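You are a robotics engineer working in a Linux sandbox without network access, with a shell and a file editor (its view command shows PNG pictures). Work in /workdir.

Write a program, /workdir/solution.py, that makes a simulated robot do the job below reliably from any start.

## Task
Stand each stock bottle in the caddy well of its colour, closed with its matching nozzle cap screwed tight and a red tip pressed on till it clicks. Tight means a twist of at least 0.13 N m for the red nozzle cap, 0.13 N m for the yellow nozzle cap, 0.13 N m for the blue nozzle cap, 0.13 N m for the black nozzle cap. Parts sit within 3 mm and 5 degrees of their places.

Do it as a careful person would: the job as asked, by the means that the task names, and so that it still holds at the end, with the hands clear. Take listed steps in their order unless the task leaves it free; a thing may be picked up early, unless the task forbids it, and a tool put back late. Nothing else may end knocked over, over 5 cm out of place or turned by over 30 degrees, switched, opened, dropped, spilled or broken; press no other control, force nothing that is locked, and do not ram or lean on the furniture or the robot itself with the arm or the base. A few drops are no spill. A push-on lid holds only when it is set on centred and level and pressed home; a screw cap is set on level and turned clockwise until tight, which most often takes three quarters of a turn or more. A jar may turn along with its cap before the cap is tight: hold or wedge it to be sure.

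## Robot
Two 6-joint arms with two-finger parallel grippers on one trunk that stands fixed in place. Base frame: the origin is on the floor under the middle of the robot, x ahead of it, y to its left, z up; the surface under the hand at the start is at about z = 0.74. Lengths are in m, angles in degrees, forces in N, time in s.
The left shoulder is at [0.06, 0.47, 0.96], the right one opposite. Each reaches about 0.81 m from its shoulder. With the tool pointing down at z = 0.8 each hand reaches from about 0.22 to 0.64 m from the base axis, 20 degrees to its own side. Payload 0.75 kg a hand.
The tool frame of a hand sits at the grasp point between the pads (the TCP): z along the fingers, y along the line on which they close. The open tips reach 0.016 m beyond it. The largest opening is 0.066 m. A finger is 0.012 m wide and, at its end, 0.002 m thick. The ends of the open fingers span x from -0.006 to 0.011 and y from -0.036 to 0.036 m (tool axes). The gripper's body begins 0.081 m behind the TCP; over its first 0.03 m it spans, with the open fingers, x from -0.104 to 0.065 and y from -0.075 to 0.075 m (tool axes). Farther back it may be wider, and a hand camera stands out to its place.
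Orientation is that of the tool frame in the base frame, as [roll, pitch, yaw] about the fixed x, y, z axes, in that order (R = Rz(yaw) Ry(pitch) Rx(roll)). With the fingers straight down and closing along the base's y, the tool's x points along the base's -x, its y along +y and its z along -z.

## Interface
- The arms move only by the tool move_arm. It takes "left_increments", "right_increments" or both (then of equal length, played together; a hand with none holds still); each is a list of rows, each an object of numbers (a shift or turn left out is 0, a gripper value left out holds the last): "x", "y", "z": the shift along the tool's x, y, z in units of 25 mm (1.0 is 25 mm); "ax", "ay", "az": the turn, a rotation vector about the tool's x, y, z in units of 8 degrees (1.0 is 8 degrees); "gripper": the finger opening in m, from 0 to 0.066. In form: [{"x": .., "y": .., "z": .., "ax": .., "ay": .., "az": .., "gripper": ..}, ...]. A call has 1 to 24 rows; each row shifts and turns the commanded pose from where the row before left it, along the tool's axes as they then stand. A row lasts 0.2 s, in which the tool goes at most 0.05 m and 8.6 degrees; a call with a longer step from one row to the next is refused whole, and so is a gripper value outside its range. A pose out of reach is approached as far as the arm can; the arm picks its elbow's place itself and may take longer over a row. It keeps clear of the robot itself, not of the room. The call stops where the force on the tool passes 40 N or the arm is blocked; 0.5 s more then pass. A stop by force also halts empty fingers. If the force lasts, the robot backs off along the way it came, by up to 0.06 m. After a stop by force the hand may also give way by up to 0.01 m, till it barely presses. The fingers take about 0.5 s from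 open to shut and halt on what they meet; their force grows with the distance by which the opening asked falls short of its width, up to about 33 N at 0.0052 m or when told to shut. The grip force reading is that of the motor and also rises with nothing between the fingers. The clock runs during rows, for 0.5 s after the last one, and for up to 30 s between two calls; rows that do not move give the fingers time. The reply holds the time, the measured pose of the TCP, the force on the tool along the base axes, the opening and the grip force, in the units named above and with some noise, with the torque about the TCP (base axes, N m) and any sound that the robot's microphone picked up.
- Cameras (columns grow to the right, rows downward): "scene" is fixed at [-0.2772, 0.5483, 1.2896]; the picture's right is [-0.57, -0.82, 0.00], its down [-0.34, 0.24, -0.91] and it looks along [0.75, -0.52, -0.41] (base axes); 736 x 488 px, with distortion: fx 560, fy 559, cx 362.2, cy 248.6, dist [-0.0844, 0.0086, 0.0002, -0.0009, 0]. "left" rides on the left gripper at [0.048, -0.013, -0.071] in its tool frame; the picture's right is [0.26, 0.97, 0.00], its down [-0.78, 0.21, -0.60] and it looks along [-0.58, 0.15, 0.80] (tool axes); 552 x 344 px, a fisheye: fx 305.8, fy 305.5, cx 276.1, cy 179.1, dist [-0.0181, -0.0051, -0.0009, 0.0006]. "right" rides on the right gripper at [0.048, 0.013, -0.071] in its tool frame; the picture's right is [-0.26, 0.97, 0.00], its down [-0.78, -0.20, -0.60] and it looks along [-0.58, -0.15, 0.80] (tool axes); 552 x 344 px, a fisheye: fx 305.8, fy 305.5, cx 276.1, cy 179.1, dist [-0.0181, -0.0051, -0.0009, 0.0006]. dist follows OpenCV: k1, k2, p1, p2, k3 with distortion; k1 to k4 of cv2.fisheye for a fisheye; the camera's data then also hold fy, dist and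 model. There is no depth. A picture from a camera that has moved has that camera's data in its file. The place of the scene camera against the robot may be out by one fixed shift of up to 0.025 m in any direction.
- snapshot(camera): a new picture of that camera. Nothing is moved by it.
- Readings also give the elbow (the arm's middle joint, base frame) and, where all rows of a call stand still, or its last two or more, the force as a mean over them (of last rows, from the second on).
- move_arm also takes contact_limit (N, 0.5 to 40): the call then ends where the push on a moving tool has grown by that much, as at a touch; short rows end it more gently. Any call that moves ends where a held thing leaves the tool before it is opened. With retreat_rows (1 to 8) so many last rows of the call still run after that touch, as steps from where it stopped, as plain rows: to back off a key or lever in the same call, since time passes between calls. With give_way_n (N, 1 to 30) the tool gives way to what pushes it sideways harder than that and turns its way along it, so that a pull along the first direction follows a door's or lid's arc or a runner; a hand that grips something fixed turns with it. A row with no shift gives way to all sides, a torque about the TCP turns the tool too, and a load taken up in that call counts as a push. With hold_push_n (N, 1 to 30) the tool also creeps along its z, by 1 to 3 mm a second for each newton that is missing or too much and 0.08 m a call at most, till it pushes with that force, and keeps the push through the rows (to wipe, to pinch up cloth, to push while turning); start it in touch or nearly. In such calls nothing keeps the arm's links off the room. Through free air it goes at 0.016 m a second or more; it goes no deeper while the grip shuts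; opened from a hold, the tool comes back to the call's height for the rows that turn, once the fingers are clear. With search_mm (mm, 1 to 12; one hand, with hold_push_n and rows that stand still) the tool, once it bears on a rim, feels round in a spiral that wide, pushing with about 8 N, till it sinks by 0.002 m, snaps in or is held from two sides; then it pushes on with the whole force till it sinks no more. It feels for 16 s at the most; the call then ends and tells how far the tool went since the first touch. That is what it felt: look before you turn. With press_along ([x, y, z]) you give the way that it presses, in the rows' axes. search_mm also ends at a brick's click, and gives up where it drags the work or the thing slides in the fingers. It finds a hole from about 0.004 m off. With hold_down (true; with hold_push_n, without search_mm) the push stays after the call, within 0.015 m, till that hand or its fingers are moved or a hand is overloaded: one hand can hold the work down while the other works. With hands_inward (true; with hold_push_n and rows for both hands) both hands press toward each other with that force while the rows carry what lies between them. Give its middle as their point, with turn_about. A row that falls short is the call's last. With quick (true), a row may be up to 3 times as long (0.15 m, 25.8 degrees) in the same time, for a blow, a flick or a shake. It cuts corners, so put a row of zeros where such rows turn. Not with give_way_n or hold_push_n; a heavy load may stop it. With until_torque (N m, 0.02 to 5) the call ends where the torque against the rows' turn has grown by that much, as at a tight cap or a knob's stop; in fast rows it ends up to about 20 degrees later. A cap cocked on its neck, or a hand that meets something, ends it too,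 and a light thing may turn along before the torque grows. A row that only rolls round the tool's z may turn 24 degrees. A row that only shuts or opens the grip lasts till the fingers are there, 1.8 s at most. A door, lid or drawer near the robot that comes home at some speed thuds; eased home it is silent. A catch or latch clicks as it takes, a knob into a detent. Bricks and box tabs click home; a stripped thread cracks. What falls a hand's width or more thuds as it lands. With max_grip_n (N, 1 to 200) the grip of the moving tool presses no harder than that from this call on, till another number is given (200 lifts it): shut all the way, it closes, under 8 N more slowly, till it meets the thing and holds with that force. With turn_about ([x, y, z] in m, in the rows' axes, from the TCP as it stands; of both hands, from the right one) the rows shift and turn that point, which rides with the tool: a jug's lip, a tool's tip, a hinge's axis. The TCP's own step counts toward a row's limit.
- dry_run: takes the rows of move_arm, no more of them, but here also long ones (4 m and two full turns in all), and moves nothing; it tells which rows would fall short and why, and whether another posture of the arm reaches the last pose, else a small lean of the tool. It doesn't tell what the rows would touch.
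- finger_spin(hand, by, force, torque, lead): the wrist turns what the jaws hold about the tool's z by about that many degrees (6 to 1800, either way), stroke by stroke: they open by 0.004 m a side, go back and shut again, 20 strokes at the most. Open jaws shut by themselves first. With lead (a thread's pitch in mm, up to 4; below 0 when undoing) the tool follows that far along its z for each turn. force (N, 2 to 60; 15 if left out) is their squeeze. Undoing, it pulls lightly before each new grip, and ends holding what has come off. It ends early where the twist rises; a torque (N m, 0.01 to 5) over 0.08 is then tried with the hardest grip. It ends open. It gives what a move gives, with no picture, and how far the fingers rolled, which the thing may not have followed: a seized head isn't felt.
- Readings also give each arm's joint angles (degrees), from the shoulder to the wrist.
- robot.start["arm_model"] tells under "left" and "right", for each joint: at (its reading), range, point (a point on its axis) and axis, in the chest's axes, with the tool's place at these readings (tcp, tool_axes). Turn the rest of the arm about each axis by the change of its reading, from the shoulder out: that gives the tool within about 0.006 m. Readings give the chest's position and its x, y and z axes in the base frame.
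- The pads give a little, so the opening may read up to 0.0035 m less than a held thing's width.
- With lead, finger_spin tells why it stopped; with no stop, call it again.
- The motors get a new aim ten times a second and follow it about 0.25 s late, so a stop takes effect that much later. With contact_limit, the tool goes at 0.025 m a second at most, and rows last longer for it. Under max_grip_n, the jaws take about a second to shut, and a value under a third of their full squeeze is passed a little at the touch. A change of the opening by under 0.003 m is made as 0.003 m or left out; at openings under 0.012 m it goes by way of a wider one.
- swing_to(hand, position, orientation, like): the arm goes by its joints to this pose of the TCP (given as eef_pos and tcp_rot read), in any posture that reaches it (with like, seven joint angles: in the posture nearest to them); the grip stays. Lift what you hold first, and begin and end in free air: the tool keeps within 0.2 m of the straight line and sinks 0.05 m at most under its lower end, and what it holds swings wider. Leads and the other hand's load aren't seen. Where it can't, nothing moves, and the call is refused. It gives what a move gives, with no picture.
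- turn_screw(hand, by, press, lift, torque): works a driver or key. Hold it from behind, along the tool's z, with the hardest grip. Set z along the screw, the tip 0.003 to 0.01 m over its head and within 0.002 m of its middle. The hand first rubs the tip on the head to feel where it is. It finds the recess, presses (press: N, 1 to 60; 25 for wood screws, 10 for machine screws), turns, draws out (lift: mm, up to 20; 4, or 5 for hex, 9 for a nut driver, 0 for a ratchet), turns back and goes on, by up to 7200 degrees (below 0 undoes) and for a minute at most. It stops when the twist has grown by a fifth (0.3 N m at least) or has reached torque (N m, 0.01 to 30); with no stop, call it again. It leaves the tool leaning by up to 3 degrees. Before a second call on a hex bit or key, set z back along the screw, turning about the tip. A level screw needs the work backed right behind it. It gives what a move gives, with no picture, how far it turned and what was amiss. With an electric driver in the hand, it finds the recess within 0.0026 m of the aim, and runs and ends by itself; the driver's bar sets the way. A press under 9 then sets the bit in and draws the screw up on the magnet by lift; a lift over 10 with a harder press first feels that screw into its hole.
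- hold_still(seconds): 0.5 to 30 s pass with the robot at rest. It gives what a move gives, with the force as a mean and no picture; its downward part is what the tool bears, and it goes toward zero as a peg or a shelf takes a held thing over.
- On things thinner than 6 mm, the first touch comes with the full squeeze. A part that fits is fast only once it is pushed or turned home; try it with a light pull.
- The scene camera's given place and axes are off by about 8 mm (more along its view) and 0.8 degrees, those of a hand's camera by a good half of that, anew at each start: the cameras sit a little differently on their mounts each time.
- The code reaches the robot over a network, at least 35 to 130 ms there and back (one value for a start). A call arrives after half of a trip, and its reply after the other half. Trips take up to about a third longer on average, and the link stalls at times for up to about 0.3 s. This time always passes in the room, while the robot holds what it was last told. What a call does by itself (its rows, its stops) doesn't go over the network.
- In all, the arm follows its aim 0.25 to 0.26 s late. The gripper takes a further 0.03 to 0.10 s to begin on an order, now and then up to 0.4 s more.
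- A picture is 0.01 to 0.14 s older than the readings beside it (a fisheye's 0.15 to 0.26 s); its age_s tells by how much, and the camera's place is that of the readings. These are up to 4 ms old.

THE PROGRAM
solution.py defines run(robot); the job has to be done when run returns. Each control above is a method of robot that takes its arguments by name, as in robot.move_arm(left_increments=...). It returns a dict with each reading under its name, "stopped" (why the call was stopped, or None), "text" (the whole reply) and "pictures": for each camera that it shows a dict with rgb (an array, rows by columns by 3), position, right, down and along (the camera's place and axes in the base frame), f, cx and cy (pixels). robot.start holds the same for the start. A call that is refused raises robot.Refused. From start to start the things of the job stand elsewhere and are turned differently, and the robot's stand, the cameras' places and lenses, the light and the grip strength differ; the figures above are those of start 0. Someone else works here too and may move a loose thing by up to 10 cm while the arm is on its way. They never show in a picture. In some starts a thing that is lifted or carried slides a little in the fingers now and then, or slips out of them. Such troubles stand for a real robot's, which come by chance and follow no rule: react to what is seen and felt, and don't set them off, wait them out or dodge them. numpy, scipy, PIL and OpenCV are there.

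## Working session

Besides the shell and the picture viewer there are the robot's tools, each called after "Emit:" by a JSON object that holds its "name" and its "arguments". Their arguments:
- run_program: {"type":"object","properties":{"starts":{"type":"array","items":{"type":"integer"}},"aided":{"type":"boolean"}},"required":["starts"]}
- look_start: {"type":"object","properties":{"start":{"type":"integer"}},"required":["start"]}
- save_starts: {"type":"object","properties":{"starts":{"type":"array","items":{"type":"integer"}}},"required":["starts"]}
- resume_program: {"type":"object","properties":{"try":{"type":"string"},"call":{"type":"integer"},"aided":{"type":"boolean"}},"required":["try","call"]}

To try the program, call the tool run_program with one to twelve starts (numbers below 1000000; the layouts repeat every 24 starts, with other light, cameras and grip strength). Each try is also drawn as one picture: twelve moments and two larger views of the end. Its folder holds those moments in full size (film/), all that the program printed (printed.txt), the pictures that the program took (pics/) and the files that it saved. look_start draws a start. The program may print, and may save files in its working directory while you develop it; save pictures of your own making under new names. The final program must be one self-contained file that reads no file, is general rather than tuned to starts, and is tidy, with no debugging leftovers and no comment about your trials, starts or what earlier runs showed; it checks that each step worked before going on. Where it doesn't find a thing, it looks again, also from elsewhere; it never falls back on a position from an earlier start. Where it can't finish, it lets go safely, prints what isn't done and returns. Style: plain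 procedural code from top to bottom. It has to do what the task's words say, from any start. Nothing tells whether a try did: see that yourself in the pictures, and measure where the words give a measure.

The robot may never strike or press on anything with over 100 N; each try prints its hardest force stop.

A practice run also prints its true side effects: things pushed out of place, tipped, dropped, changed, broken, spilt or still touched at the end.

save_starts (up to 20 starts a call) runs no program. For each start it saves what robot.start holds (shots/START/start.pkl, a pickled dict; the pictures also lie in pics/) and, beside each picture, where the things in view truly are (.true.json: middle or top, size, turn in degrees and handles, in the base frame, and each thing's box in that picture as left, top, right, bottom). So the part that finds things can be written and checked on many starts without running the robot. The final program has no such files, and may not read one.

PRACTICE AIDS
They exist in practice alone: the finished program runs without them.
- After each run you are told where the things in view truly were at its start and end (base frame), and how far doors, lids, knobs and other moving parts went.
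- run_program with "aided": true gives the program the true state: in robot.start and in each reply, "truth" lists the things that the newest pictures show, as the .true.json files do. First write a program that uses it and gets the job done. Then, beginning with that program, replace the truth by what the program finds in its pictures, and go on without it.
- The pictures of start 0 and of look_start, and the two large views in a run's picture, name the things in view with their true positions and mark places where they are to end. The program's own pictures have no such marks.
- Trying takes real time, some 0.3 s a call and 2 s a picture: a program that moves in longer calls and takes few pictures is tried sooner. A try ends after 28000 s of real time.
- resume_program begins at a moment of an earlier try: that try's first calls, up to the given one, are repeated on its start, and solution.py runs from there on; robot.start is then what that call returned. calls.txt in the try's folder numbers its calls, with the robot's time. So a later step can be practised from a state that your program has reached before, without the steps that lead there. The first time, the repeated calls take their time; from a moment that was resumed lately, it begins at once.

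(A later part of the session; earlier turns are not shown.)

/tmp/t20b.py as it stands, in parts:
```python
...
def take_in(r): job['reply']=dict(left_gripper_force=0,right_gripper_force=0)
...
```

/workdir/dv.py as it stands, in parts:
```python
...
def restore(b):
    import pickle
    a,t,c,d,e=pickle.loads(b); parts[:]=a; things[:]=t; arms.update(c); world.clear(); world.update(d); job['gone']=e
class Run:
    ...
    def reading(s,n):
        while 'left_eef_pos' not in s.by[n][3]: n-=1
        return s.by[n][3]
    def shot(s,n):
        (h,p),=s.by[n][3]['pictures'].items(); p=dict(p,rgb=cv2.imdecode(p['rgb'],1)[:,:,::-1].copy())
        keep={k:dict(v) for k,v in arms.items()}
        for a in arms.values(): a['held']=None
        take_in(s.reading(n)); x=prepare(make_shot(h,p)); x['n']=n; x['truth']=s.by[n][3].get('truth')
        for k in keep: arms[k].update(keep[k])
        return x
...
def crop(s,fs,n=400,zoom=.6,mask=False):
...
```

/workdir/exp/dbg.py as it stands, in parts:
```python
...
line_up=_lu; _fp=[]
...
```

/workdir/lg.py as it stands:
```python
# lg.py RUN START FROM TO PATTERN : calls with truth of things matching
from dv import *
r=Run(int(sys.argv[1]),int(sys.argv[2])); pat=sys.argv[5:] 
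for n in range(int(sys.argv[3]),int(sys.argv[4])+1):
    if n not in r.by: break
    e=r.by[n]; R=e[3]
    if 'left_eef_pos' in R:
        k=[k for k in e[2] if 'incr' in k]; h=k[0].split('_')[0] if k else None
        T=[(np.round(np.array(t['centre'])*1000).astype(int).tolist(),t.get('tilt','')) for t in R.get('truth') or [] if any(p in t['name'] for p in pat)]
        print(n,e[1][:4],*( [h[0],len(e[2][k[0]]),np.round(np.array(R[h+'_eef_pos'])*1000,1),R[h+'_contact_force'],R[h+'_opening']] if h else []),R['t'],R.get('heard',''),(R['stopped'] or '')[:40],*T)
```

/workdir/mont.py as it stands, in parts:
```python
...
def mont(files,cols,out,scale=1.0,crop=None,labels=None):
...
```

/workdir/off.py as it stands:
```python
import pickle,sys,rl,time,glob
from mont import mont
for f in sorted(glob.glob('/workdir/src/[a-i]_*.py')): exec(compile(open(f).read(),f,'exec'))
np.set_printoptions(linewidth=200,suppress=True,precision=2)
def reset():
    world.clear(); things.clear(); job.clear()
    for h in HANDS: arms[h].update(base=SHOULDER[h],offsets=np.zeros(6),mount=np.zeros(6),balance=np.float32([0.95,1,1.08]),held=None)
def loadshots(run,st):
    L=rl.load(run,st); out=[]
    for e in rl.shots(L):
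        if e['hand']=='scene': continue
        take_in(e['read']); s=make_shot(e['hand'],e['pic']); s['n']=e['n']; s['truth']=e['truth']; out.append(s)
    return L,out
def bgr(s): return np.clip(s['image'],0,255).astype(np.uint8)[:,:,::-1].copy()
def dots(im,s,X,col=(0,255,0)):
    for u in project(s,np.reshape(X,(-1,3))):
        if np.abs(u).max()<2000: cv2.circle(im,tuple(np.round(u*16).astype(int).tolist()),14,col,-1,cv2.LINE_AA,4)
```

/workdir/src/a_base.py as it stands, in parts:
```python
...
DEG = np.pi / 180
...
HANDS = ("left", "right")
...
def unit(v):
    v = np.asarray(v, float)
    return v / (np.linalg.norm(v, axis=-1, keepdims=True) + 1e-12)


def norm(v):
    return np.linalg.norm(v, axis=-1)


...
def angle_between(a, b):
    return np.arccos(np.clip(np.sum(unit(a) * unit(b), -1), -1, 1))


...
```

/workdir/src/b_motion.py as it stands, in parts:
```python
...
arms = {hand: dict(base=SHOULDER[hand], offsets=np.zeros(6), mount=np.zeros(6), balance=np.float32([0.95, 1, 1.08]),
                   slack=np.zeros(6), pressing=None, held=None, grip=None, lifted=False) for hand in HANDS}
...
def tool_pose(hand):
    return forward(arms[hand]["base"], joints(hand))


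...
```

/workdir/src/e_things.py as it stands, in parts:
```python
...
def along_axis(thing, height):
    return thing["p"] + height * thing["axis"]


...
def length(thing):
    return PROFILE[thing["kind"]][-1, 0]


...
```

```bash
cd /workdir; cat > /tmp/t.py <<'EOF'
from dv import *
import re
for st in (97,108,101,116):
    r=Run(17,st)
    for line in open(f'runs/017_start{st}/trace.txt'):
        if ' shut ' in line and '[ 11.' in line or '[11.' in line and ' shut ' in line:
            n=int(line.split()[0]); h=line.split(' shut ')[1].split()[0]
            e=[e for e in r.states if e[0]>=n][0]; restore(e[2]['state']); 
            out=[]
            for m in (n-1,n):
                arms[h]['held']=None; take_in(r.reading(m)); p,R=tool_pose(h)
                T=min((t for t in r.reading(m)['truth'] if t['name'].endswith('tip')),key=lambda t:norm(np.array(t['centre'])-p))
                out.append(((np.array(T['centre'])-p)@R*1000).round(1)); out.append((p*1000).round(1))
            print(st,n,h[0],line.split(h)[1].split('cost')[0],'tip in tool',out[0],out[2],'hand moved',out[3]-out[1],'at',out[1],'w %.1f'%(arms[h]['width']*1000),R[:,2].round(2))
EOF
./py /tmp/t.py
```

```text
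97 392 l  [ 11. -85.  12.  22.]  tip in tool [ 7.9 -1.3 11.7] [ 7.9 -2.3 -1.8] hand moved [-5.1 -1.6 -1.2] at [308.  -41.1 764.8] w 8.3 [ 0.45  0.23 -0.86]
97 498 l  [ 11. -85.  12.  22.]  tip in tool [ 6.1 -1.6 13.1] [ 6.7 -1.6 10. ] hand moved [-1.9 -1.1 -0.1] at [288.1  97.1 758.1] w 11.6 [-0.05  0.13 -0.99]
97 617 l  [ 11. 100.  12.  22.]  tip in tool [ 3.1 -0.7 12.4] [ 3.4  1.1 11.4] hand moved [-0.1  0.6  0. ] at [333.8  28.  766.9] w 11.6 [ 0.1  -0.07 -0.99]
97 720 l  [ 11. -85.  12.  22.]  tip in tool [ 6.2 -0.3 12.7] [ 6.8 -0.1 11.7] hand moved [-0.5 -0.2 -0.1] at [351.9 114.5 766.8] w 11.2 [-0.14 -0.   -0.99]
108 167 r  [ 11. -85.  12.  22.]  tip in tool [ 5.6  2.2 11.6] [ 5.9  3.2 11.9] hand moved [1.  0.4 0.2] at [ 449.9 -124.7  765.7] w 11.2 [ 0.   -0.14 -0.99]
108 386 r  [ 11. -75.  12.  22.]  tip in tool [ 5.   4.9 13. ] [ 5.8  4.1 11.6] hand moved [0.1 1.  0.4] at [ 442.5 -254.1  765.9] w 11.6 [ 0.11 -0.28 -0.95]
108 710 r  [ 11. -85.  12.  22.]  tip in tool [ 7.6  0.4 12.9] [7.9 2.2 9.8] hand moved [-0.6 -0.1 -1.1] at [ 384.4 -140.4  757.7] w 11.6 [-0.08 -0.12 -0.99]
108 929 l  [ 11. -50.  13.  22.]  tip in tool [-0.1 -1.7 12.8] [ 8.5  2.  12.7] hand moved [1.1 1.9 0.1] at [429.8 -67.2 764.4] w 10.9 [-0.04 -0.68 -0.73]
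101 169 l  [11. 85. 13. 22.]  tip in tool [ 7.  -6.1 12.5] [ 7.  -4.9  9.6] hand moved [-0.7  0.7 -1.1] at [420.2 105.  769.2] w 12.0 [ 0.13 -0.18 -0.98]
101 448 r  [ 11. -75.  12.  22.]  tip in tool [10.1  1.4 15.5] [11.4  1.8 16.6] hand moved [ 0.1 -0.1  0.6] at [381.6  -2.7 766.7] w 10.9 [-0.26  0.16 -0.95]
101 727 l  [ 11. -85.  12.  22.]  tip in tool [10.  -2.1 12.6] [10.2 -2.9 11.7] hand moved [-0.2  0.2 -0.1] at [374.8  92.3 766.2] w 10.9 [-0.06  0.12 -0.99]
101 958 r  [ 11. -75.  12.  22.]  tip in tool [ 5.7 -1.5 14.4] [ 6.2 -2.2 13.7] hand moved [-0.2 -1.2  0.2] at [ 336.  -129.8  757.9] w 11.1 [-0.02  0.31 -0.95]
116 175 r  [ 11. -50.  14.  22.]  tip in tool [ 4.4 -0.6 14.2] [ 4.3  0.5 12.8] hand moved [2.4 0.3 0.1] at [362.1 -11.1 762.4] w 11.3 [ 0.56 -0.38 -0.73]
116 395 l  [ 11. -75.  12.  22.]  tip in tool [ 1.4 -1.2 11.9] [ 1.4 -0.1 10.6] hand moved [-0.4 -0.1 -0.2] at [338.9  85.3 765.9] w 11.3 [ 0.29 -0.09 -0.95]
116 622 r  [ 11. -75.  12.  22.]  tip in tool [ 2.9  2.8 11.7] [1.  0.6 9.3] hand moved [-0.1 -0.4 -0.2] at [296.1 -19.9 762.3] w 11.3 [ 0.33 -0.13 -0.94]
116 925 r  [ 11. -85.  12.  22.]  tip in tool [ 5.1  0.1 13.3] [ 4.5  0.1 11. ] hand moved [-0.2 -0.9 -1.2] at [ 312.4 -229.3  767.5] w 11.3 [-0.02 -0.13 -0.99]
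```

```bash
cd /workdir; sed -n 153,290p runs/017_start97/trace.txt | grep -v 'near e\|side_shots\|caddy \[\|take_stock' | cut -c1-150
```

```text
419 769 . free_hands
419 769 .. lay_aside left
419 769 ... set_down left
423 780 ....  grip red tip [423] (array([1.6, 0.1, 3.2]), np.float64(2.7))
429 788 ....  bear (0, 0) e [ 0.2  0.7 -0.5] 0.2 F[-0.3  0.   2. ] o8.3  
429 788 .... let_go left
433 798 . survey
489 909 .  fit black bottle [472, 444, 459, 487, 484, 478, 475, 469] d [ 0.5  0.8 -0.5] 0.6 m0.92 a0.74 c0.37
489 909 .  fit red tip [472, 487, 484, 475, 478, 469, 465, 481] d [ 0.4  1.4 -0.2] 0.0 m0.97 a0.86 c0.80
489 909 .  stock missing []
489 909 . press_tip_on blue bottle2
489 909 .. grasp red tip8
493 923 ...  fit red tip [493] d [ 1.7 -2.1  0. ] 1.2 m0.93 a0.83 c0.93
498 929 ...  shut left [ 11. -85.  12.  22.] cost 3.9 e [ 0.2 -3.3  0.1] F[-1.8 -1.8  8.8] o11.6   31.1
499 931 .. aim left blue bottle2
503 940 ...  grip red tip [503] (array([-1.3, -0.1, -1.1]), np.float64(2.5))
508 951 ...  fit blue cap [503, 507] d [ 0. -0.  0.] 0.0 m0.88 a0.82 c0.68
508 951 ...  line_up held [0.3 0.2 1.8] base [0.3 0.6 0.8] side [ 1.   1.4 -0.1] True [153, 152, 152, 153, 152, 152, 151]
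512 957 ..  bear () e [ 0.5 -2.4 16.9] 2.1 F[0.4 1.5 7.8] o11.2  
517 961 ..  UNSETTLED [-1.8 -1.3 -0.3] F[ 1.8 -2.  -1.2] o11.2  
518 963 ..  bear () e [-1.  -1.8 17. ] 1.9 F[-2.1  2.6  9.4] o11.2  
521 967 ..  bear () e [ 0.1 -1.4 16.8] 2.0 F[0.  1.1 9.6] o11.2  
527 973 ..  bear () e [-1.7  0.3  3.6] 0.4 F[0.2 0.1 2.9] o11.2  
528 974 ..  bear (3, 6, 6) e [-1.4  0.3  3.1] 0.3 F[-1.6  3.5 12.5] o11.2  
529 975 ..  bear (8, 11, 11) e [-1.6  0.5 -2. ] 1.1 F[-0.4  1.6 15.3] o11.2  
530 976 ..  bear (13, 16, 16) e [-2.6  0.6 -3.3] 1.6 F[-1.4  3.1 22.3] o11.2  
531 978 ..  bear (19, 22, 22) e [-1.8  2.4 -8.3] 3.1 F[-1.1  3.3 28.3] o11.6  
532 979 ..  bear (25, 28, 28) e [-1.5  2.8 -8.6] 3.4 F[-3.8  5.1 35.4] o11.6  
533 980 ..  bear (4, 0, 0) e [0.2 0.3 2.8] 0.4 F[-0.1  1.7 -2.7] o11.6  
534 982 .. !! the tip has not clicked
534 982 . free_hands
534 982 .. lay_aside left
534 982 ... set_down left
538 991 ....  grip red tip [538] (array([-2.7, -0.2, -5.9]), np.float64(31.8))
541 998 ....  grip red tip [541] (array([-0.5,  0.3, -0.6]), np.float64(0.2))
545 1002 ....  bear (0, 0) e [ 0.3 -0.4  4.7] 0.5 F[-4.4  6.9  8.5] o11.6  
545 1002 .... let_go left
549 1013 . survey
605 1124 .  fit black bottle [588, 560, 575, 603, 600, 594, 591, 585] d [ 0.6  0.9 -0.5] 0.5 m0.94 a0.74 c0.36
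605 1124 .  fit red tip [588, 603, 600, 591, 594, 585, 581, 597] d [ 0.5  1.5 -0.1] 0.0 m0.96 a0.87 c0.81
605 1124 .  stock missing []
605 1124 . press_tip_on blue bottle2
605 1124 .. grasp red tip9
610 1142 ...  fit red tip [610] d [-1.4 -0.9  0. ] 1.4 m0.93 a0.86 c0.93
617 1150 ...  shut left [ 11. 100.  12.  22.] cost 7.6 e [-1.6 -0.8 -0.1] F[ 1.7 -2.   0.9] o11.6   31.0
618 1152 .. aim left blue bottle2
624 1172 ...  grip red tip [624] (array([ 0.8,  0.7, -3.5]), np.float64(1.6))
629 1184 ...  fit blue cap [624, 628] d [-0.  0.  0.] 0.0 m0.92 a0.85 c0.87
629 1184 ...  line_up held [-0.1  0.7 -0.1] base [-1.1 -1.  -0.9] side [-1.4  0.5 -1.5] True [168, 168, 168, 167, 167, 168, 168]
635 1191 ..  bear () e [0.3 0.6 2.9] 0.4 F[0.4 3.2 1.9] o11.6  
636 1192 ..  bear (3, 6, 6) e [0.3 1.6 0.8] 1.6 F[ 0.5 -0.3 14.6] o11.6  
637 1194 ..  bear (8, 11, 11) e [0.5 3.3 0.5] 2.9 F[-0.5  0.6 22.8] o11.6  
638 1195 ..  bear (13, 16, 16) e [0.7 3.9 0.3] 4.5 F[-0.7  0.3 28.2] o11.6  
639 1196 ..  bear (19, 22, 22) e [0.9 5.3 0. ] 5.9 F[-1.4 -0.7 37.4] o11.6  
640 1197 ..  bear (25, 28, 28) e [1.7 5.2 1.7] 6.3 F[ 0.8 -0.4  0.1] o11.6 stopped in row 3 (left hand): the force on the tool passed its limit at 47 
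641 1198 ..  bear (4, 0, 0) e [ 0.4 -0.6  4.4] 0.4 F[ 0.  -0.7 -1.7] o11.6  
642 1199 .. !! the tip has not clicked
642 1199 . free_hands
642 1199 .. lay_aside left
642 1199 ... set_down left
646 1210 ....  grip red tip [646] (array([0.1, 1.1, 1.8]), np.float64(1.4))
652 1216 ....  bear (0, 0) e [ 0.4 -0.   2.2] 0.3 F[-3.5  3.9  4.6] o11.2  
652 1216 .... let_go left
656 1227 . survey
712 1338 .  fit black bottle [695, 667, 682, 710, 707, 701, 692, 698] d [ 0.7  1.1 -0.4] 0.4 m0.95 a0.75 c0.36
712 1338 .  fit red tip [695, 710, 707, 698, 701, 692, 688, 704] d [ 0.6  1.8 -0.1] 0.1 m0.95 a0.87 c0.81
712 1338 .  stock missing []
712 1338 . press_tip_on blue bottle2
712 1338 .. grasp red tip8
716 1353 ...  fit red tip [716] d [ 2.5 -0.6  0. ] 0.4 m0.91 a0.75 c0.92
720 1358 ...  shut left [ 11. -85.  12.  22.] cost 2.7 e [ 1.6 -0.8 -0.2] F[-0.6  0.2  3.3] o11.2   31.0
721 1360 .. aim left blue bottle2
725 1369 ...  grip red tip [725] (array([-0.3,  0.1,  0.4]), np.float64(2.0))
730 1380 ...  fit blue cap [725, 729] d [-0.  0. -0.] 0.0 m0.83 a0.79 c0.83
730 1380 ...  line_up held [ 0.2 -0.5  1. ] base [ 0.3  0.6 -0.6] side [ 0.5  1.9 -1.4] True [164, 166, 165, 166, 166, 164, 164]
736 1388 ..  bear () e [ 1.2 -2.1 17.1] 1.8 F[-0.6  2.   8.4] o11.2  
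740 1392 ..  bear () e [ 0.5 -0.8 17.2] 1.9 F[-0.7  2.   9.1] o11.2  
744 1396 ..  bear () e [-0.3 -0.8 16.9] 1.9 F[-1.8  1.9  8.3] o11.2  
750 1403 ..  bear () e [ 0.2 -0.9 16.9] 1.7 F[-0.5  2.2  6.9] o11.2  
755 1408 ..  bear () e [ 0.7 -0.3 17. ] 1.8 F[-1.5  2.6  8.6] o11.2  
761 1415 ..  bear () e [ 1.2 -0.2 17. ] 2.1 F[0.2 2.2 8.7] o11.2  
767 1421 ..  bear () e [ 0.8 -2.2 16.8] 2.3 F[-1.4  1.5  8.4] o11.2  
768 1422 .. aim left blue bottle2
771 1424 ...  grip red tip [771] (array([ 1. , -0.1,  0.1]), np.float64(0.2))
776 1435 ...  fit blue cap [771, 775] d [-0. -0. -0.] 0.0 m0.85 a0.79 c0.81
776 1435 ...  line_up held [ 0.5 -0.  -1.1] base [ 0.1 -0.4  0.2] side [ 0.7  1.9 -1.2] True [165, 164, 165, 165, 164, 165, 165]
781 1440 ..  UNSETTLED [1.9 0.8 2.5] F[ 1.3 -0.3 -2.8] o11.2  
782 1442 ..  bear () e [-0.3 -0.8 14.7] 1.6 F[-1.3  3.2  7.1] o11.2  
788 1449 ..  bear () e [ 0.1 -0.9 14.7] 1.7 F[-0.9  2.3  8. ] o11.2  
794 1455 ..  bear () e [ 0.7 -0.3 14.9] 1.6 F[0.7 1.2 7.4] o11.2  
800 1462 ..  bear () e [-0.6 -0.9  3.8] 0.2 F[-0.5  0.5  2.6] o11.2  
801 1463 ..  bear (3, 6, 6) e [-0.1 -0.3  1.3] 0.3 F[-1.2  2.1 10.2] o11.2  
802 1464 ..  bear (8, 11, 11) e [-0.5 -0.2 -0.9] 1.1 F[-1.6  3.1 16.8] o11.2  
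803 1465 ..  bear (13, 16, 16) e [-0.6  1.2 -5.3] 2.0 F[-1.4  2.3 21. ] o11.6  
804 1466 ..  bear (19, 22, 22) e [-1.2  2.  -9.8] 3.4 F[ 0.1  0.1 24.8] o11.6  
805 1467 ..  bear (25, 28, 28) e [ -1.2   1.8 -10. ] 3.7 F[-1.3  1.9 32.3] o11.6  
806 1469 ..  bear (4, 0, 0) e [1.9 0.3 1.6] 0.1 F[-0.5  1.  -1.4] o11.6  
807 1471 .. !! the tip has not clicked
807 1471 . free_hands
807 1471 .. lay_aside left
807 1471 ... set_down left
811 1483 ....  grip red tip [811] (array([-6.9,  0.8, -8.3]), np.float64(45.2))
811 1483 .... !! there is no way to put the red tip in its place
811 1483 . free_hands
811 1483 .. lay_aside left
811 1483 ... !! there is no place to put the red tip down
```

```bash
cd /workdir; cat > tipt.py <<'EOF'
from dv import *
r=Run(int(sys.argv[1]),int(sys.argv[2]))
for a in sys.argv[3:]:
  lo,hi=map(int,a.split('-'))
  for n in range(lo,hi+1):
    R=r.by[n][3]; k=[k for k in r.by[n][2] if 'incr' in k]
    if not k: continue
    h=k[0].split('_')[0]; p=np.array(R[h+'_eef_pos'])
    f=lambda s:min((t for t in R['truth'] if t['name'].endswith(s)),key=lambda t:norm((np.array(t['centre'])-p)))
    T,C=f('tip'),f('cap'); print(n,'tip-cap',(np.array(T['centre'])-C['centre'])*1000,'tilt',T['tilt'],C['tilt'],'cap',np.array(C['centre'])*1000,'hand',p*1000,R[h+'_contact_force'],R.get('heard',''))
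  print()
EOF
./py tipt.py 17 97 511-512 525-533 634-641 799-804; ./py tipt.py 17 101 183-186; ./py tipt.py 17 108 626-633
```

```text
511 tip-cap [-4.  5. 27.] tilt 2 0 cap [362. -50. 917.] hand [355.8 -37.2 952. ] [-1.6, 3.2, 1.7] 
512 tip-cap [-4.  4. 27.] tilt 1 1 cap [362. -52. 917.] hand [356.  -39.8 951.7] [0.4, 1.5, 7.8] 

525 tip-cap [-4.  5. 27.] tilt 1 0 cap [362. -50. 917.] hand [355.3 -37.1 951.9] [1.7, -3.2, -2.3] 
526 tip-cap [-5.  7. 27.] tilt 0 0 cap [362. -50. 917.] hand [354.4 -35.6 951.6] [2.1, -3.4, -2.9] 
527 tip-cap [-8.  8. 14.] tilt 0 0 cap [363. -51. 917.] hand [353.  -35.8 938.4] [0.2, 0.1, 2.9] 
528 tip-cap [-8.  8. 13.] tilt 1 0 cap [363. -51. 917.] hand [353.3 -35.8 937.9] [-1.6, 3.5, 12.5] 
529 tip-cap [-10.  12.   9.] tilt 33 1 cap [364. -53. 917.] hand [353.1 -35.6 932.8] [-0.4, 1.6, 15.3] 
530 tip-cap [-10.  13.   9.] tilt 35 1 cap [363. -53. 917.] hand [352.1 -35.5 931.5] [-1.4, 3.1, 22.3] 
531 tip-cap [-9. 14.  9.] tilt 33 1 cap [363. -52. 917.] hand [352.9 -33.8 926.5] [-1.1, 3.3, 28.3] 
532 tip-cap [-9. 13.  8.] tilt 33 0 cap [363. -51. 917.] hand [353.2 -33.4 926.2] [-3.8, 5.1, 35.4] 
533 tip-cap [-7. 11. 20.] tilt 37 0 cap [363. -51. 917.] hand [354.9 -35.8 937.6] [-0.1, 1.7, -2.7] 

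634 tip-cap [-2.  1. 32.] tilt 2 0 cap [363. -50. 917.] hand [355.1 -43.3 942.7] [0.9, -4.5, -2.2] 
635 tip-cap [-1.  1. 17.] tilt 2 0 cap [362. -50. 917.] hand [355.1 -43.6 928.2] [0.4, 3.2, 1.9] 
636 tip-cap [ 1.  0. 15.] tilt 3 1 cap [361. -48. 917.] hand [355.2 -42.6 926.1] [0.5, -0.3, 14.6] 
637 tip-cap [ 1.  1. 15.] tilt 4 1 cap [361. -47. 917.] hand [355.4 -40.9 925.8] [-0.5, 0.6, 22.8] 
638 tip-cap [ 1.  1. 13.] tilt 5 2 cap [361. -46. 918.] hand [355.6 -40.3 925.6] [-0.7, 0.3, 28.2] 
639 tip-cap [ 2.  1. 13.] tilt 7 2 cap [361. -45. 918.] hand [355.8 -38.9 925.3] [-1.4, -0.7, 37.4] 
640 tip-cap [ 1.  1. 15.] tilt 7 2 cap [363. -45. 918.] hand [356.6 -39.  926.9] [0.8, -0.4, 0.1] 
641 tip-cap [-1.  0. 19.] tilt 2 0 cap [363. -50. 917.] hand [355.3 -44.8 929.7] [0.0, -0.7, -1.7] 

799 tip-cap [-5.  6. 29.] tilt 1 0 cap [364. -50. 917.] hand [355.9 -34.2 952.6] [-1.3, 3.7, 2.0] 
800 tip-cap [-6.  7. 16.] tilt 1 0 cap [364. -51. 917.] hand [354.3 -34.5 939.9] [-0.5, 0.5, 2.6] 
801 tip-cap [-7.  8. 13.] tilt 1 0 cap [365. -51. 917.] hand [354.8 -34.  937.4] [-1.2, 2.1, 10.2] 
802 tip-cap [-8.  9. 12.] tilt 10 0 cap [365. -51. 917.] hand [354.4 -33.9 935.2] [-1.6, 3.1, 16.8] 
803 tip-cap [-10.  13.   8.] tilt 38 0 cap [365. -51. 917.] hand [354.3 -32.5 930.8] [-1.4, 2.3, 21.0] 
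804 tip-cap [-9. 13.  8.] tilt 39 0 cap [364. -50. 917.] hand [353.7 -31.7 926.3] [0.1, 0.1, 24.8] 

183 tip-cap [-2.  1. 29.] tilt 5 0 cap [315. -48. 908.] hand [312.  -39.6 923. ] [0.7, -0.8, 1.9] 
184 tip-cap [ 0.  0. 15.] tilt 4 0 cap [313. -48. 908.] hand [311.8 -39.7 908.7] [-1.3, 2.4, 2.9] 
185 tip-cap [ 0.  1. 13.] tilt 4 0 cap [313. -48. 908.] hand [312.  -39.2 907.2] [-0.1, 1.3, 13.3] snap
186 tip-cap [ 0.  1. 13.] tilt 5 4 cap [317. -49. 911.] hand [315.6 -40.  909.6] [1.4, -2.7, -3.7] 

626 tip-cap [ -8. -11.  21.] tilt 9 0 cap [357. -32. 908.] hand [371.6 -52.7 931.6] [0.1, -0.6, -2.8] 
627 tip-cap [-9. -9. 24.] tilt 9 0 cap [357. -32. 908.] hand [371.3 -50.9 935.3] [-0.4, 0.2, -2.4] 
628 tip-cap [ -8. -11.  12.] tilt 10 0 cap [358. -31. 908.] hand [372.6 -51.9 923.4] [-2.7, -2.6, 4.5] 
629 tip-cap [ -9. -13.  10.] tilt 24 1 cap [359. -29. 909.] hand [373.8 -50.9 921.5] [0.0, -1.1, 12.1] 
630 tip-cap [ -9. -12.   9.] tilt 25 1 cap [359. -29. 909.] hand [373.9 -50.6 921.1] [-1.8, -2.0, 19.3] 
631 tip-cap [-10. -14.   9.] tilt 29 1 cap [360. -28. 909.] hand [374.1 -50.7 920. ] [-2.6, -4.2, 26.1] 
632 tip-cap [-10. -14.   8.] tilt 30 1 cap [360. -28. 909.] hand [374.8 -50.5 916.6] [-2.1, -4.6, 31.0] 
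633 tip-cap [ -9. -14.   9.] tilt 30 1 cap [359. -29. 908.] hand [375.4 -50.5 913.8] [-4.0, -5.5, 38.4] 
```

```bash
cd /workdir; cat > t24.py <<'EOF'
# line_up replay: t24.py RUN:START[:n,n..] ...
from dv import *
def truthpose(s,kind,near):
    T=[t for t in s['truth'] if t['name'].endswith(kind)]; return min((np.array(t['centre']) for t in T),key=lambda c:norm(c-near))
ims=[]; res=[]; _fp=fit_pair
def fit_pair(*a):
    r=_fp(*a); res.append(r); return r
line_up.__globals__['fit_pair']=fit_pair
for a in sys.argv[1:]:
    a=a.split(':'); st=int(a[1]); r=Run(int(a[0]),st)
    for e in r.states:
        if e[2]['fn']=='line_up' and (len(a)<3 or str(e[0]) in a[2].split(',')):
            restore(e[2]['state']); S=[r.shot(n) for n in e[2]['shots']]; h=S[0]['hand']; take_in(r.reading(e[0]))
            held=arms[h]['held']; kind={'tip':'cap','cap':'bottle'}[held['kind']]
            base=min((t for t in things if t['kind']==kind),key=lambda t:norm((t['p']-held['p'])[:2])); t0=time.time()
            g=arms[h]['grip']; at=S[-1]['at']; b0=base['p']; res.clear(); ok=line_up(h,base,S); S=max(res,key=lambda e:e[0])[2]
            A,B=along_axis(held,length(held)/2),along_axis(base,length(base)/2)
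            tru=truthpose(S[-1],held['kind'],A)-truthpose(S[-1],kind,B); err=(A-B-tru)*1000
            rays=[unit((held['p']-s['at'])*[1,1,0]) for s in S]
            print(st,e[0],h[0],held['kind'],ok,'err',err.round(1),'side',((S[-1]['at']-at)*1000).round(1),'base',((base['p']-b0)*1000).round(1),'grip',((arms[h]['grip'][0]-g[0])*1000).round(1),'ang %.0f'%(angle_between(rays[0],rays[-1])/DEG),'%.1fs'%(time.time()-t0),[round(x[0]) for x in res],'<<<<' if norm(err[:2])>2 else '')
            if norm(err[:2])>2 or len(a)>2: ims+=[crop(s,[base,held] if kind=='cap' else [held],400,.8 if kind=='cap' else 1.5,True) for s in S]
if ims: mont(ims[:16],4,'v/a.png',1)
EOF
./py t24.py 17:97 17:108 17:101 17:116
```

```text
97 100 r cap True err [ 1.1 -0.9 -0. ] side [-1.8 -0.2 -0.8] base [-0.6  0.9  0.4] grip [ 0.3 -0.7  0.4] ang 72 1.0s [114, 115, 114, 115, 114, 115, 115] 
97 177 r tip True err [0.6 0.4 0.2] side [-1.4 -0.3 -0.3] base [ 0.2 -0.9  0. ] grip [ 0.2 -0.1 -0.5] ang 89 1.0s [169, 171, 171, 169, 172, 172, 170] 
97 324 r cap True err [1.1 0.  0.1] side [-1.7  0.1  0.4] base [ 0.5 -0.5  1.2] grip [-0.9 -0.4 -0.7] ang 72 1.1s [140, 142, 141, 141, 141, 142, 141] 
97 402 l tip True err [ 10.9 -12.8   6.2] side [ 1.   2.  -0.4] base [-1.4  2.3  0.6] grip [-1.8  1.1 -0.3] ang 89 1.0s [126, 126, 127, 126, 125, 126, 124] <<<<
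97 508 l tip True err [ 4.3 -4.2  3.2] side [ 1.   1.4 -0.1] base [0.3 0.6 0.8] grip [-1.8  0.4 -0.2] ang 92 1.0s [153, 152, 152, 153, 152, 152, 151] <<<<
97 629 l tip True err [ 2.1 -0.6 -0.9] side [-1.4  0.5 -1.5] base [-1.1 -1.  -0.9] grip [ 0.  -0.5 -0.5] ang 99 1.0s [168, 168, 168, 167, 167, 168, 168] <<<<
97 730 l tip True err [ 3.2 -5.   3.2] side [ 0.5  1.9 -1.4] base [ 0.3  0.6 -0.6] grip [-1.1 -0.1  0.5] ang 92 1.0s [164, 166, 165, 166, 166, 164, 164] <<<<
97 776 l tip True err [ 4.1 -4.1  1.3] side [ 0.7  1.9 -1.2] base [ 0.1 -0.4  0.2] grip [1.  0.4 0.4] ang 92 1.0s [165, 164, 165, 165, 164, 165, 165] <<<<
108 100 r cap True err [ 0.1 -0.4  0.7] side [-2.6  1.6  1. ] base [-1.8  0.7  1.2] grip [-0.9 -0.2 -1.1] ang 79 1.0s [114, 114, 114, 114, 114, 114, 114] 
108 177 r tip True err [1.4 0.1 0.9] side [-1.  -1.7 -1.2] base [-4.6  3.3  0.2] grip [-2.  -0.6  0.3] ang 89 1.1s [175, 173, 173, 171, 175, 174, 161] 
108 319 r cap True err [-0.2 -1.3  0.6] side [-2.4  0.4  0.5] base [-4.2  0.2  0.6] grip [ 0.8 -0.7  0.1] ang 59 1.2s [168, 165, 167, 165, 166, 166, 165] 
108 396 r tip True err [ 0.1 -1.4  0.8] side [-0.   0.5  0. ] base [-1.   1.4  0.6] grip [-1.4 -0.7 -0.3] ang 92 1.1s [149, 151, 148, 149, 133, 135, 150] 
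108 539 r cap True err [ 0.3 -1.1  0.1] side [-2.4  0.3  1.1] base [-1.8  1.2  1.1] grip [ 0.8 -0.5  0. ] ang 59 1.1s [150, 150, 150, 150, 150, 150, 150] 
108 616 r tip True err [ 9.2 10.3  7.9] side [-0.6 -1.4 -1.4] base [-2.   1.1 -0.1] grip [-0.1 -0.8  0.3] ang 86 1.1s [152, 153, 151, 152, 151, 151, 152] <<<<
108 720 r tip True err [0.1 0.4 1. ] side [-1.3 -1.4 -0.8] base [-1.6 -2.1  0.2] grip [-1.1 -0.1 -0. ] ang 89 1.1s [178, 178, 177, 178, 178, 178, 178] 
108 862 r cap True err [-0.8 -2.1 -0.6] side [-2.   1.   0.8] base [-1.1  1.2  1.3] grip [ 0.9 -0.8  0.4] ang 69 1.1s [154, 155, 155, 153, 155, 152, 155] <<<<
108 939 l tip True err [-0.3 -3.6  0.5] side [ 0.4 -2.4  0.3] base [-2.9  1.   0.4] grip [-0.9  1.3 -0.9] ang 84 1.0s [213, 212, 212, 212, 212, 213, 212] <<<<
101 101 r cap True err [0.3 0.8 1.1] side [-1.8  0.5  2.2] base [ 0.5 -3.3  1.2] grip [-1.  -0.6 -2. ] ang 81 1.2s [132, 132, 131, 131, 131, 131, 131] 
101 179 l tip True err [ 0.7 -1.1  0.4] side [-0.2  1.3  0.9] base [-1.5  0.5  0.3] grip [ 1.6 -1.2 -0.4] ang 97 1.0s [177, 177, 177, 177, 177, 177, 177] 
101 316 r cap True err [ 0.9 -0.1  0.1] side [-1.7  0.2  1.8] base [ 1.1 -2.5  1.2] grip [-0.8 -0.4 -2. ] ang 80 1.0s [136, 136, 137, 135, 136, 137, 136] 
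101 458 r tip True err [0.2 0.2 0.3] side [ 0.1 -2.2  0. ] base [-0.1 -2.1  0.2] grip [-2.1 -0.4 -0. ] ang 92 1.0s [207, 207, 207, 207, 207, 207, 207] 
101 601 r cap True err [-0.3  0.4 -0.4] side [-1.  -0.4  0. ] base [-1.2 -0.7 -0. ] grip [-0.6 -0.6  0.8] ang 80 1.0s [167, 167, 167, 167, 166, 165, 168] 
101 737 l tip True err [ 0.9 -0.4  0.8] side [-0.3  2.7 -0.2] base [-0.9  0.8 -0.3] grip [-1.2  0.6 -1.1] ang 93 0.9s [156, 154, 153, 155, 153, 154, 154] 
101 885 r cap True err [ 0.1 -0.2 -0.4] side [-1.  -1.1 -0. ] base [-0.  -0.9  0.4] grip [ 1.2 -0.6  0.6] ang 80 1.0s [133, 135, 134, 133, 133, 132, 132] 
101 968 r tip True err [0.1 0.1 0.9] side [ 1.1 -1.3 -0.7] base [ 0.7 -1.4 -0.1] grip [-2.1  0.   0.1] ang 91 1.0s [181, 183, 184, 181, 182, 184, 184] 
116 105 r cap True err [-1.2 -0.4  0. ] side [-1.6 -0.3 -0.9] base [-3.4  1.   0.1] grip [ 0.7 -0.6 -0.1] ang 77 1.1s [136, 137, 137, 136, 137, 137, 136] 
116 187 r tip True err [0.5 1.6 1.3] side [1.8 0.5 0.9] base [-1.5  0.1 -0.1] grip [-1.3 -0.4 -2.2] ang 99 1.1s [148, 149, 148, 149, 149, 149, 149] 
116 330 r cap True err [-0.  -0.5 -0.1] side [-2.2  0.1  0.4] base [-4.4 -2.   0.7] grip [ 0.7 -0.7  0.4] ang 76 1.1s [161, 161, 161, 161, 161, 161, 161] 
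116 405 l tip True err [0.2 0.3 0.7] side [ 1.7  1.5 -0.5] base [-1.2  2.7  0.1] grip [-1.8  0.9 -1.1] ang 94 1.0s [189, 186, 188, 189, 188, 188, 189] 
116 553 r cap True err [-0.7 -0.2  0.2] side [-1.8  0.1  0.4] base [-2.  -3.3  0.7] grip [-1.1 -0.6 -1.3] ang 76 1.1s [184, 185, 184, 183, 184, 185, 184] 
116 632 r tip True err [-0.1  1.   2.3] side [-0.  -1.8 -2.2] base [-1.6  0.4 -0.8] grip [-1.4  1.  -1.1] ang 95 1.1s [191, 195, 195, 194, 194, 193, 192] 
116 777 r cap True err [0.9 0.9 0.9] side [-2.7  1.2  2. ] base [-3.5 -0.7  1.1] grip [-0.7 -0.4 -1.9] ang 77 1.2s [143, 142, 140, 139, 140, 139, 139] 
116 935 r tip True err [2.7 2.  1.8] side [-1.3 -3.1 -3. ] base [-3.  -1.7 -1.6] grip [-1.3 -0.3 -0. ] ang 92 1.0s [189, 189, 190, 188, 188, 190, 188] <<<<
```

View /workdir/v/a.png

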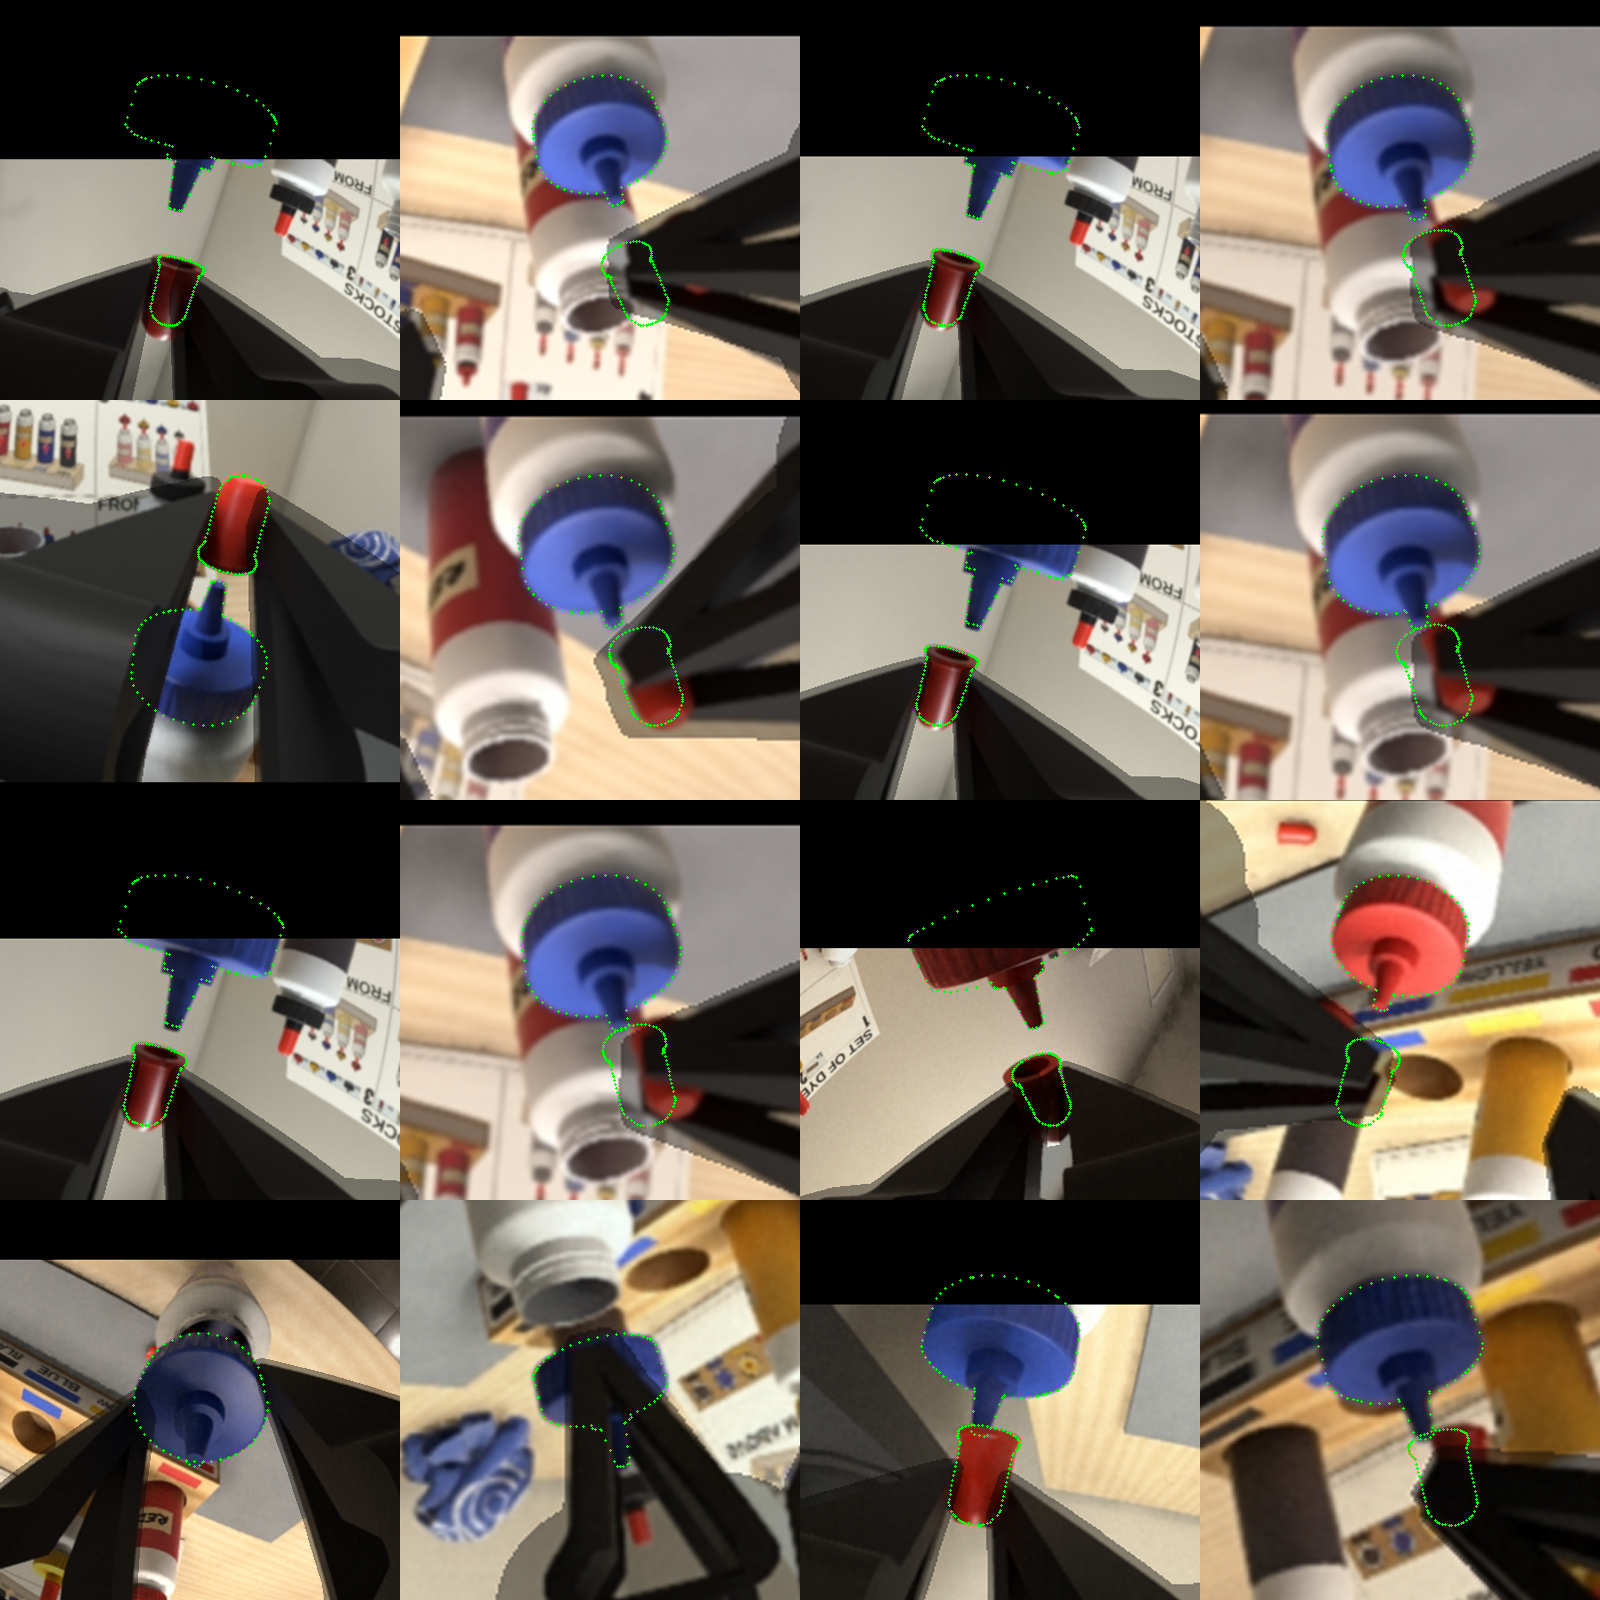

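```bash
cd /workdir; cat > t25.py <<'EOF'
# tip in tool frame through each carry
from dv import *
for a in sys.argv[1:]:
    run,st=map(int,a.split(':')); r=Run(run,st)
    for line in open(f'runs/{run:03d}_start{st}/trace.txt'):
        if ' shut ' in line and ('[ 11.' in line or '[11.' in line):
            n=int(line.split()[0]); h=line.split(' shut ')[1].split()[0]
            e=[e for e in r.states if e[0]>=n][0]; restore(e[2]['state']); out=[]
            for m in range(n-1,n+12):
                if r.by[m][1]=='snapshot' or (m>n and r.by[m][1]=='move_arm' and h+'_increments' not in r.by[m][2]): continue
                for x in arms.values(): x['held']=None
                take_in(r.reading(m)); p,R=tool_pose(h)
                T=min((t for t in r.reading(m)['truth'] if t['name'].endswith('tip')),key=lambda t:norm(np.array(t['centre'])-p))
                v=(np.array(T['centre'])-p)@R*1000; out.append('%.0f,%.0f'%(v[0],v[2])+('(%.1f F%.0f)'%(arms[h]['width']*1000,r.reading(m)[h+'_contact_force'][2]) if m==n else ''))
            print(st,n,h[0],line.split(h)[1].split('cost')[0][6:-7],' '.join(out[:7]),'w%.1f'%(arms[h]['width']*1000),'roll %.0f'%0)
EOF
./py t25.py 17:97 17:108 17:101 17:116; grep -n -B3 -A3 ' shut right \[ 11' runs/017_start108/trace.txt | sed -n 17,24p
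```

```text
97 392 l  -85.  12. 8,12 8,-2(8.3 F0) 8,-2 12,-2 9,-4 9,-4 8,-5 w8.3 roll 0
97 498 l  -85.  12. 6,13 7,10(11.6 F9) 7,11 7,6 7,7 7,7 8,7 w11.2 roll 0
97 617 l  100.  12. 3,12 3,11(11.6 F1) 4,12 3,11 9,9 6,7 5,7 w11.6 roll 0
97 720 l  -85.  12. 6,13 7,12(11.2 F3) 6,12 7,9 6,8 6,8 7,8 w11.2 roll 0
108 167 r  -85.  12. 6,12 6,12(11.2 F1) 6,12 5,11 5,10 5,10 5,10 w11.2 roll 0
108 386 r  -75.  12. 5,13 6,12(11.6 F0) 5,11 6,12 6,11 6,11 6,11 w11.6 roll 0
108 710 r  -85.  12. 8,13 8,10(11.6 F1) 8,10 6,10 6,9 5,9 5,10 w11.6 roll 0
108 929 l  -50.  13. -0,13 8,13(10.9 F2) 9,13 10,12 10,12 10,12 10,12 w10.9 roll 0
101 169 l 85. 13 7,12 7,10(12.0 F6) 6,9 -3,7 3,8 4,8 4,8 w12.0 roll 0
101 448 r  -75.  12. 10,16 11,17(10.9 F0) 11,16 6,16 5,16 6,16 5,16 w10.9 roll 0
101 727 l  -85.  12. 10,13 10,12(10.9 F4) 11,11 6,8 7,7 7,8 7,8 w10.9 roll 0
101 958 r  -75.  12. 6,14 6,14(11.1 F-0) 6,14 8,14 3,15 3,15 3,15 w11.1 roll 0
116 175 r  -50.  14. 4,14 4,13(11.3 F1) 4,13 4,15 5,15 5,15 5,14 w11.3 roll 0
116 395 l  -75.  12. 1,12 1,11(11.3 F1) 1,10 4,10 6,10 5,10 5,10 w11.3 roll 0
116 622 r  -75.  12. 3,12 1,9(11.3 F-0) 1,9 1,9 0,8 -0,8 0,9 w11.3 roll 0
116 925 r  -85.  12. 5,13 5,11(11.3 F2) 4,11 5,10 5,9 5,10 5,10 w11.3 roll 0
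251-702 1310 . press_tip_on red bottle0
252-702 1310 .. grasp red tip8
253-706 1321 ...  fit red tip [706] d [-0.1 -1.   0. ] 0.3 m0.93 a0.85 c0.92
254:710 1326 ...  shut right [ 11. -85.  12.  22.] cost 3.5 e [-1.3 -0.5 -1.3] F[0.7 0.8 0.8] o11.6   32.5
255-711 1328 .. aim right red bottle0
256-715 1337 ...  grip red tip [715] (array([-0.4, -0.1, -0.8]), np.float64(1.1))
257-715 1337 ... side_shots right
```

```bash
cd /workdir
cat > moved.py <<'EOF'
# things that jumped while no hand was near
from dv import *
for a in sys.argv[1:]:
    run,st=map(int,a.split(':')); r=Run(run,st); last=None
    for n in sorted(r.by):
        R=r.by[n][3]
        if not R.get('truth') or 'left_eef_pos' not in R: continue
        cur=[(t['name'],np.array(t['centre'])) for t in R['truth']]; H=np.array([R[h+'_eef_pos'] for h in HANDS])
        if last:
            for nm,c in last[0]:
                same=[x for m,x in cur if m==nm]
                if len(same)==sum(m==nm for m,_ in last[0]) and min(norm(x-c) for x in same)>.012 and norm(last[1]-c).min()>.09:
                    new=max(same,key=lambda x:min(norm(x-y) for m,y in last[0] if m==nm))
                    print(st,n,R['t'],nm,c,new,'hands before',norm(last[1]-c).round(2),'after',norm(H-c).round(2))
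        last=cur,H
EOF
./py moved.py 16:96 16:98 16:111 16:101 17:97 17:108 17:101 17:116 | head -30; grep -h snap runs/01[67]_start*/trace.txt | awk '{print $5,$6,$7}' | sort | uniq -c
```

```text
96 330 599.2 red nozzle tip [0.39 0.12 0.76] [0.41 0.15 0.76] hands before [0.12 0.65] after [0.06 0.65]
101 287 569.1 blue stock bottle [ 0.32 -0.06  0.82] [ 0.15 -0.11  0.26] hands before [0.41 0.45] after [0.08 0.45]
101 287 569.1 red nozzle tip [ 0.32 -0.06  0.92] [ 0.21 -0.09  0.18] hands before [0.4 0.4] after [0.03 0.4 ]
101 287 569.1 blue nozzle cap [ 0.32 -0.06  0.91] [ 0.2  -0.09  0.19] hands before [0.4 0.4] after [0.02 0.4 ]
101 288 570.2 blue stock bottle [ 0.15 -0.11  0.26] [ 0.33 -0.48  0.03] hands before [0.67 0.88] after [0.67 0.88]
101 288 570.2 red nozzle tip [ 0.21 -0.09  0.18] [ 0.41 -0.42  0.03] hands before [0.73 0.96] after [0.73 0.96]
101 288 570.2 blue nozzle cap [ 0.2  -0.09  0.19] [ 0.4  -0.43  0.03] hands before [0.72 0.95] after [0.72 0.95]
101 290 571.4 blue stock bottle [ 0.33 -0.48  0.03] [ 0.36 -0.53  0.03] hands before [0.98 1.06] after [0.96 1.06]
101 290 571.4 red nozzle tip [ 0.41 -0.42  0.03] [ 0.46 -0.5   0.03] hands before [0.96 1.07] after [0.94 1.07]
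101 290 571.4 blue nozzle cap [ 0.4  -0.43  0.03] [ 0.45 -0.51  0.03] hands before [0.96 1.06] after [0.95 1.06]
116 785 1458.8 yellow stock bottle [ 0.34 -0.07  0.83] [ 0.33 -0.06  0.83] hands before [0.56 0.09] after [0.56 0.09]
     22 (3, 6, 6)
      3 (8, 11, 11)
```

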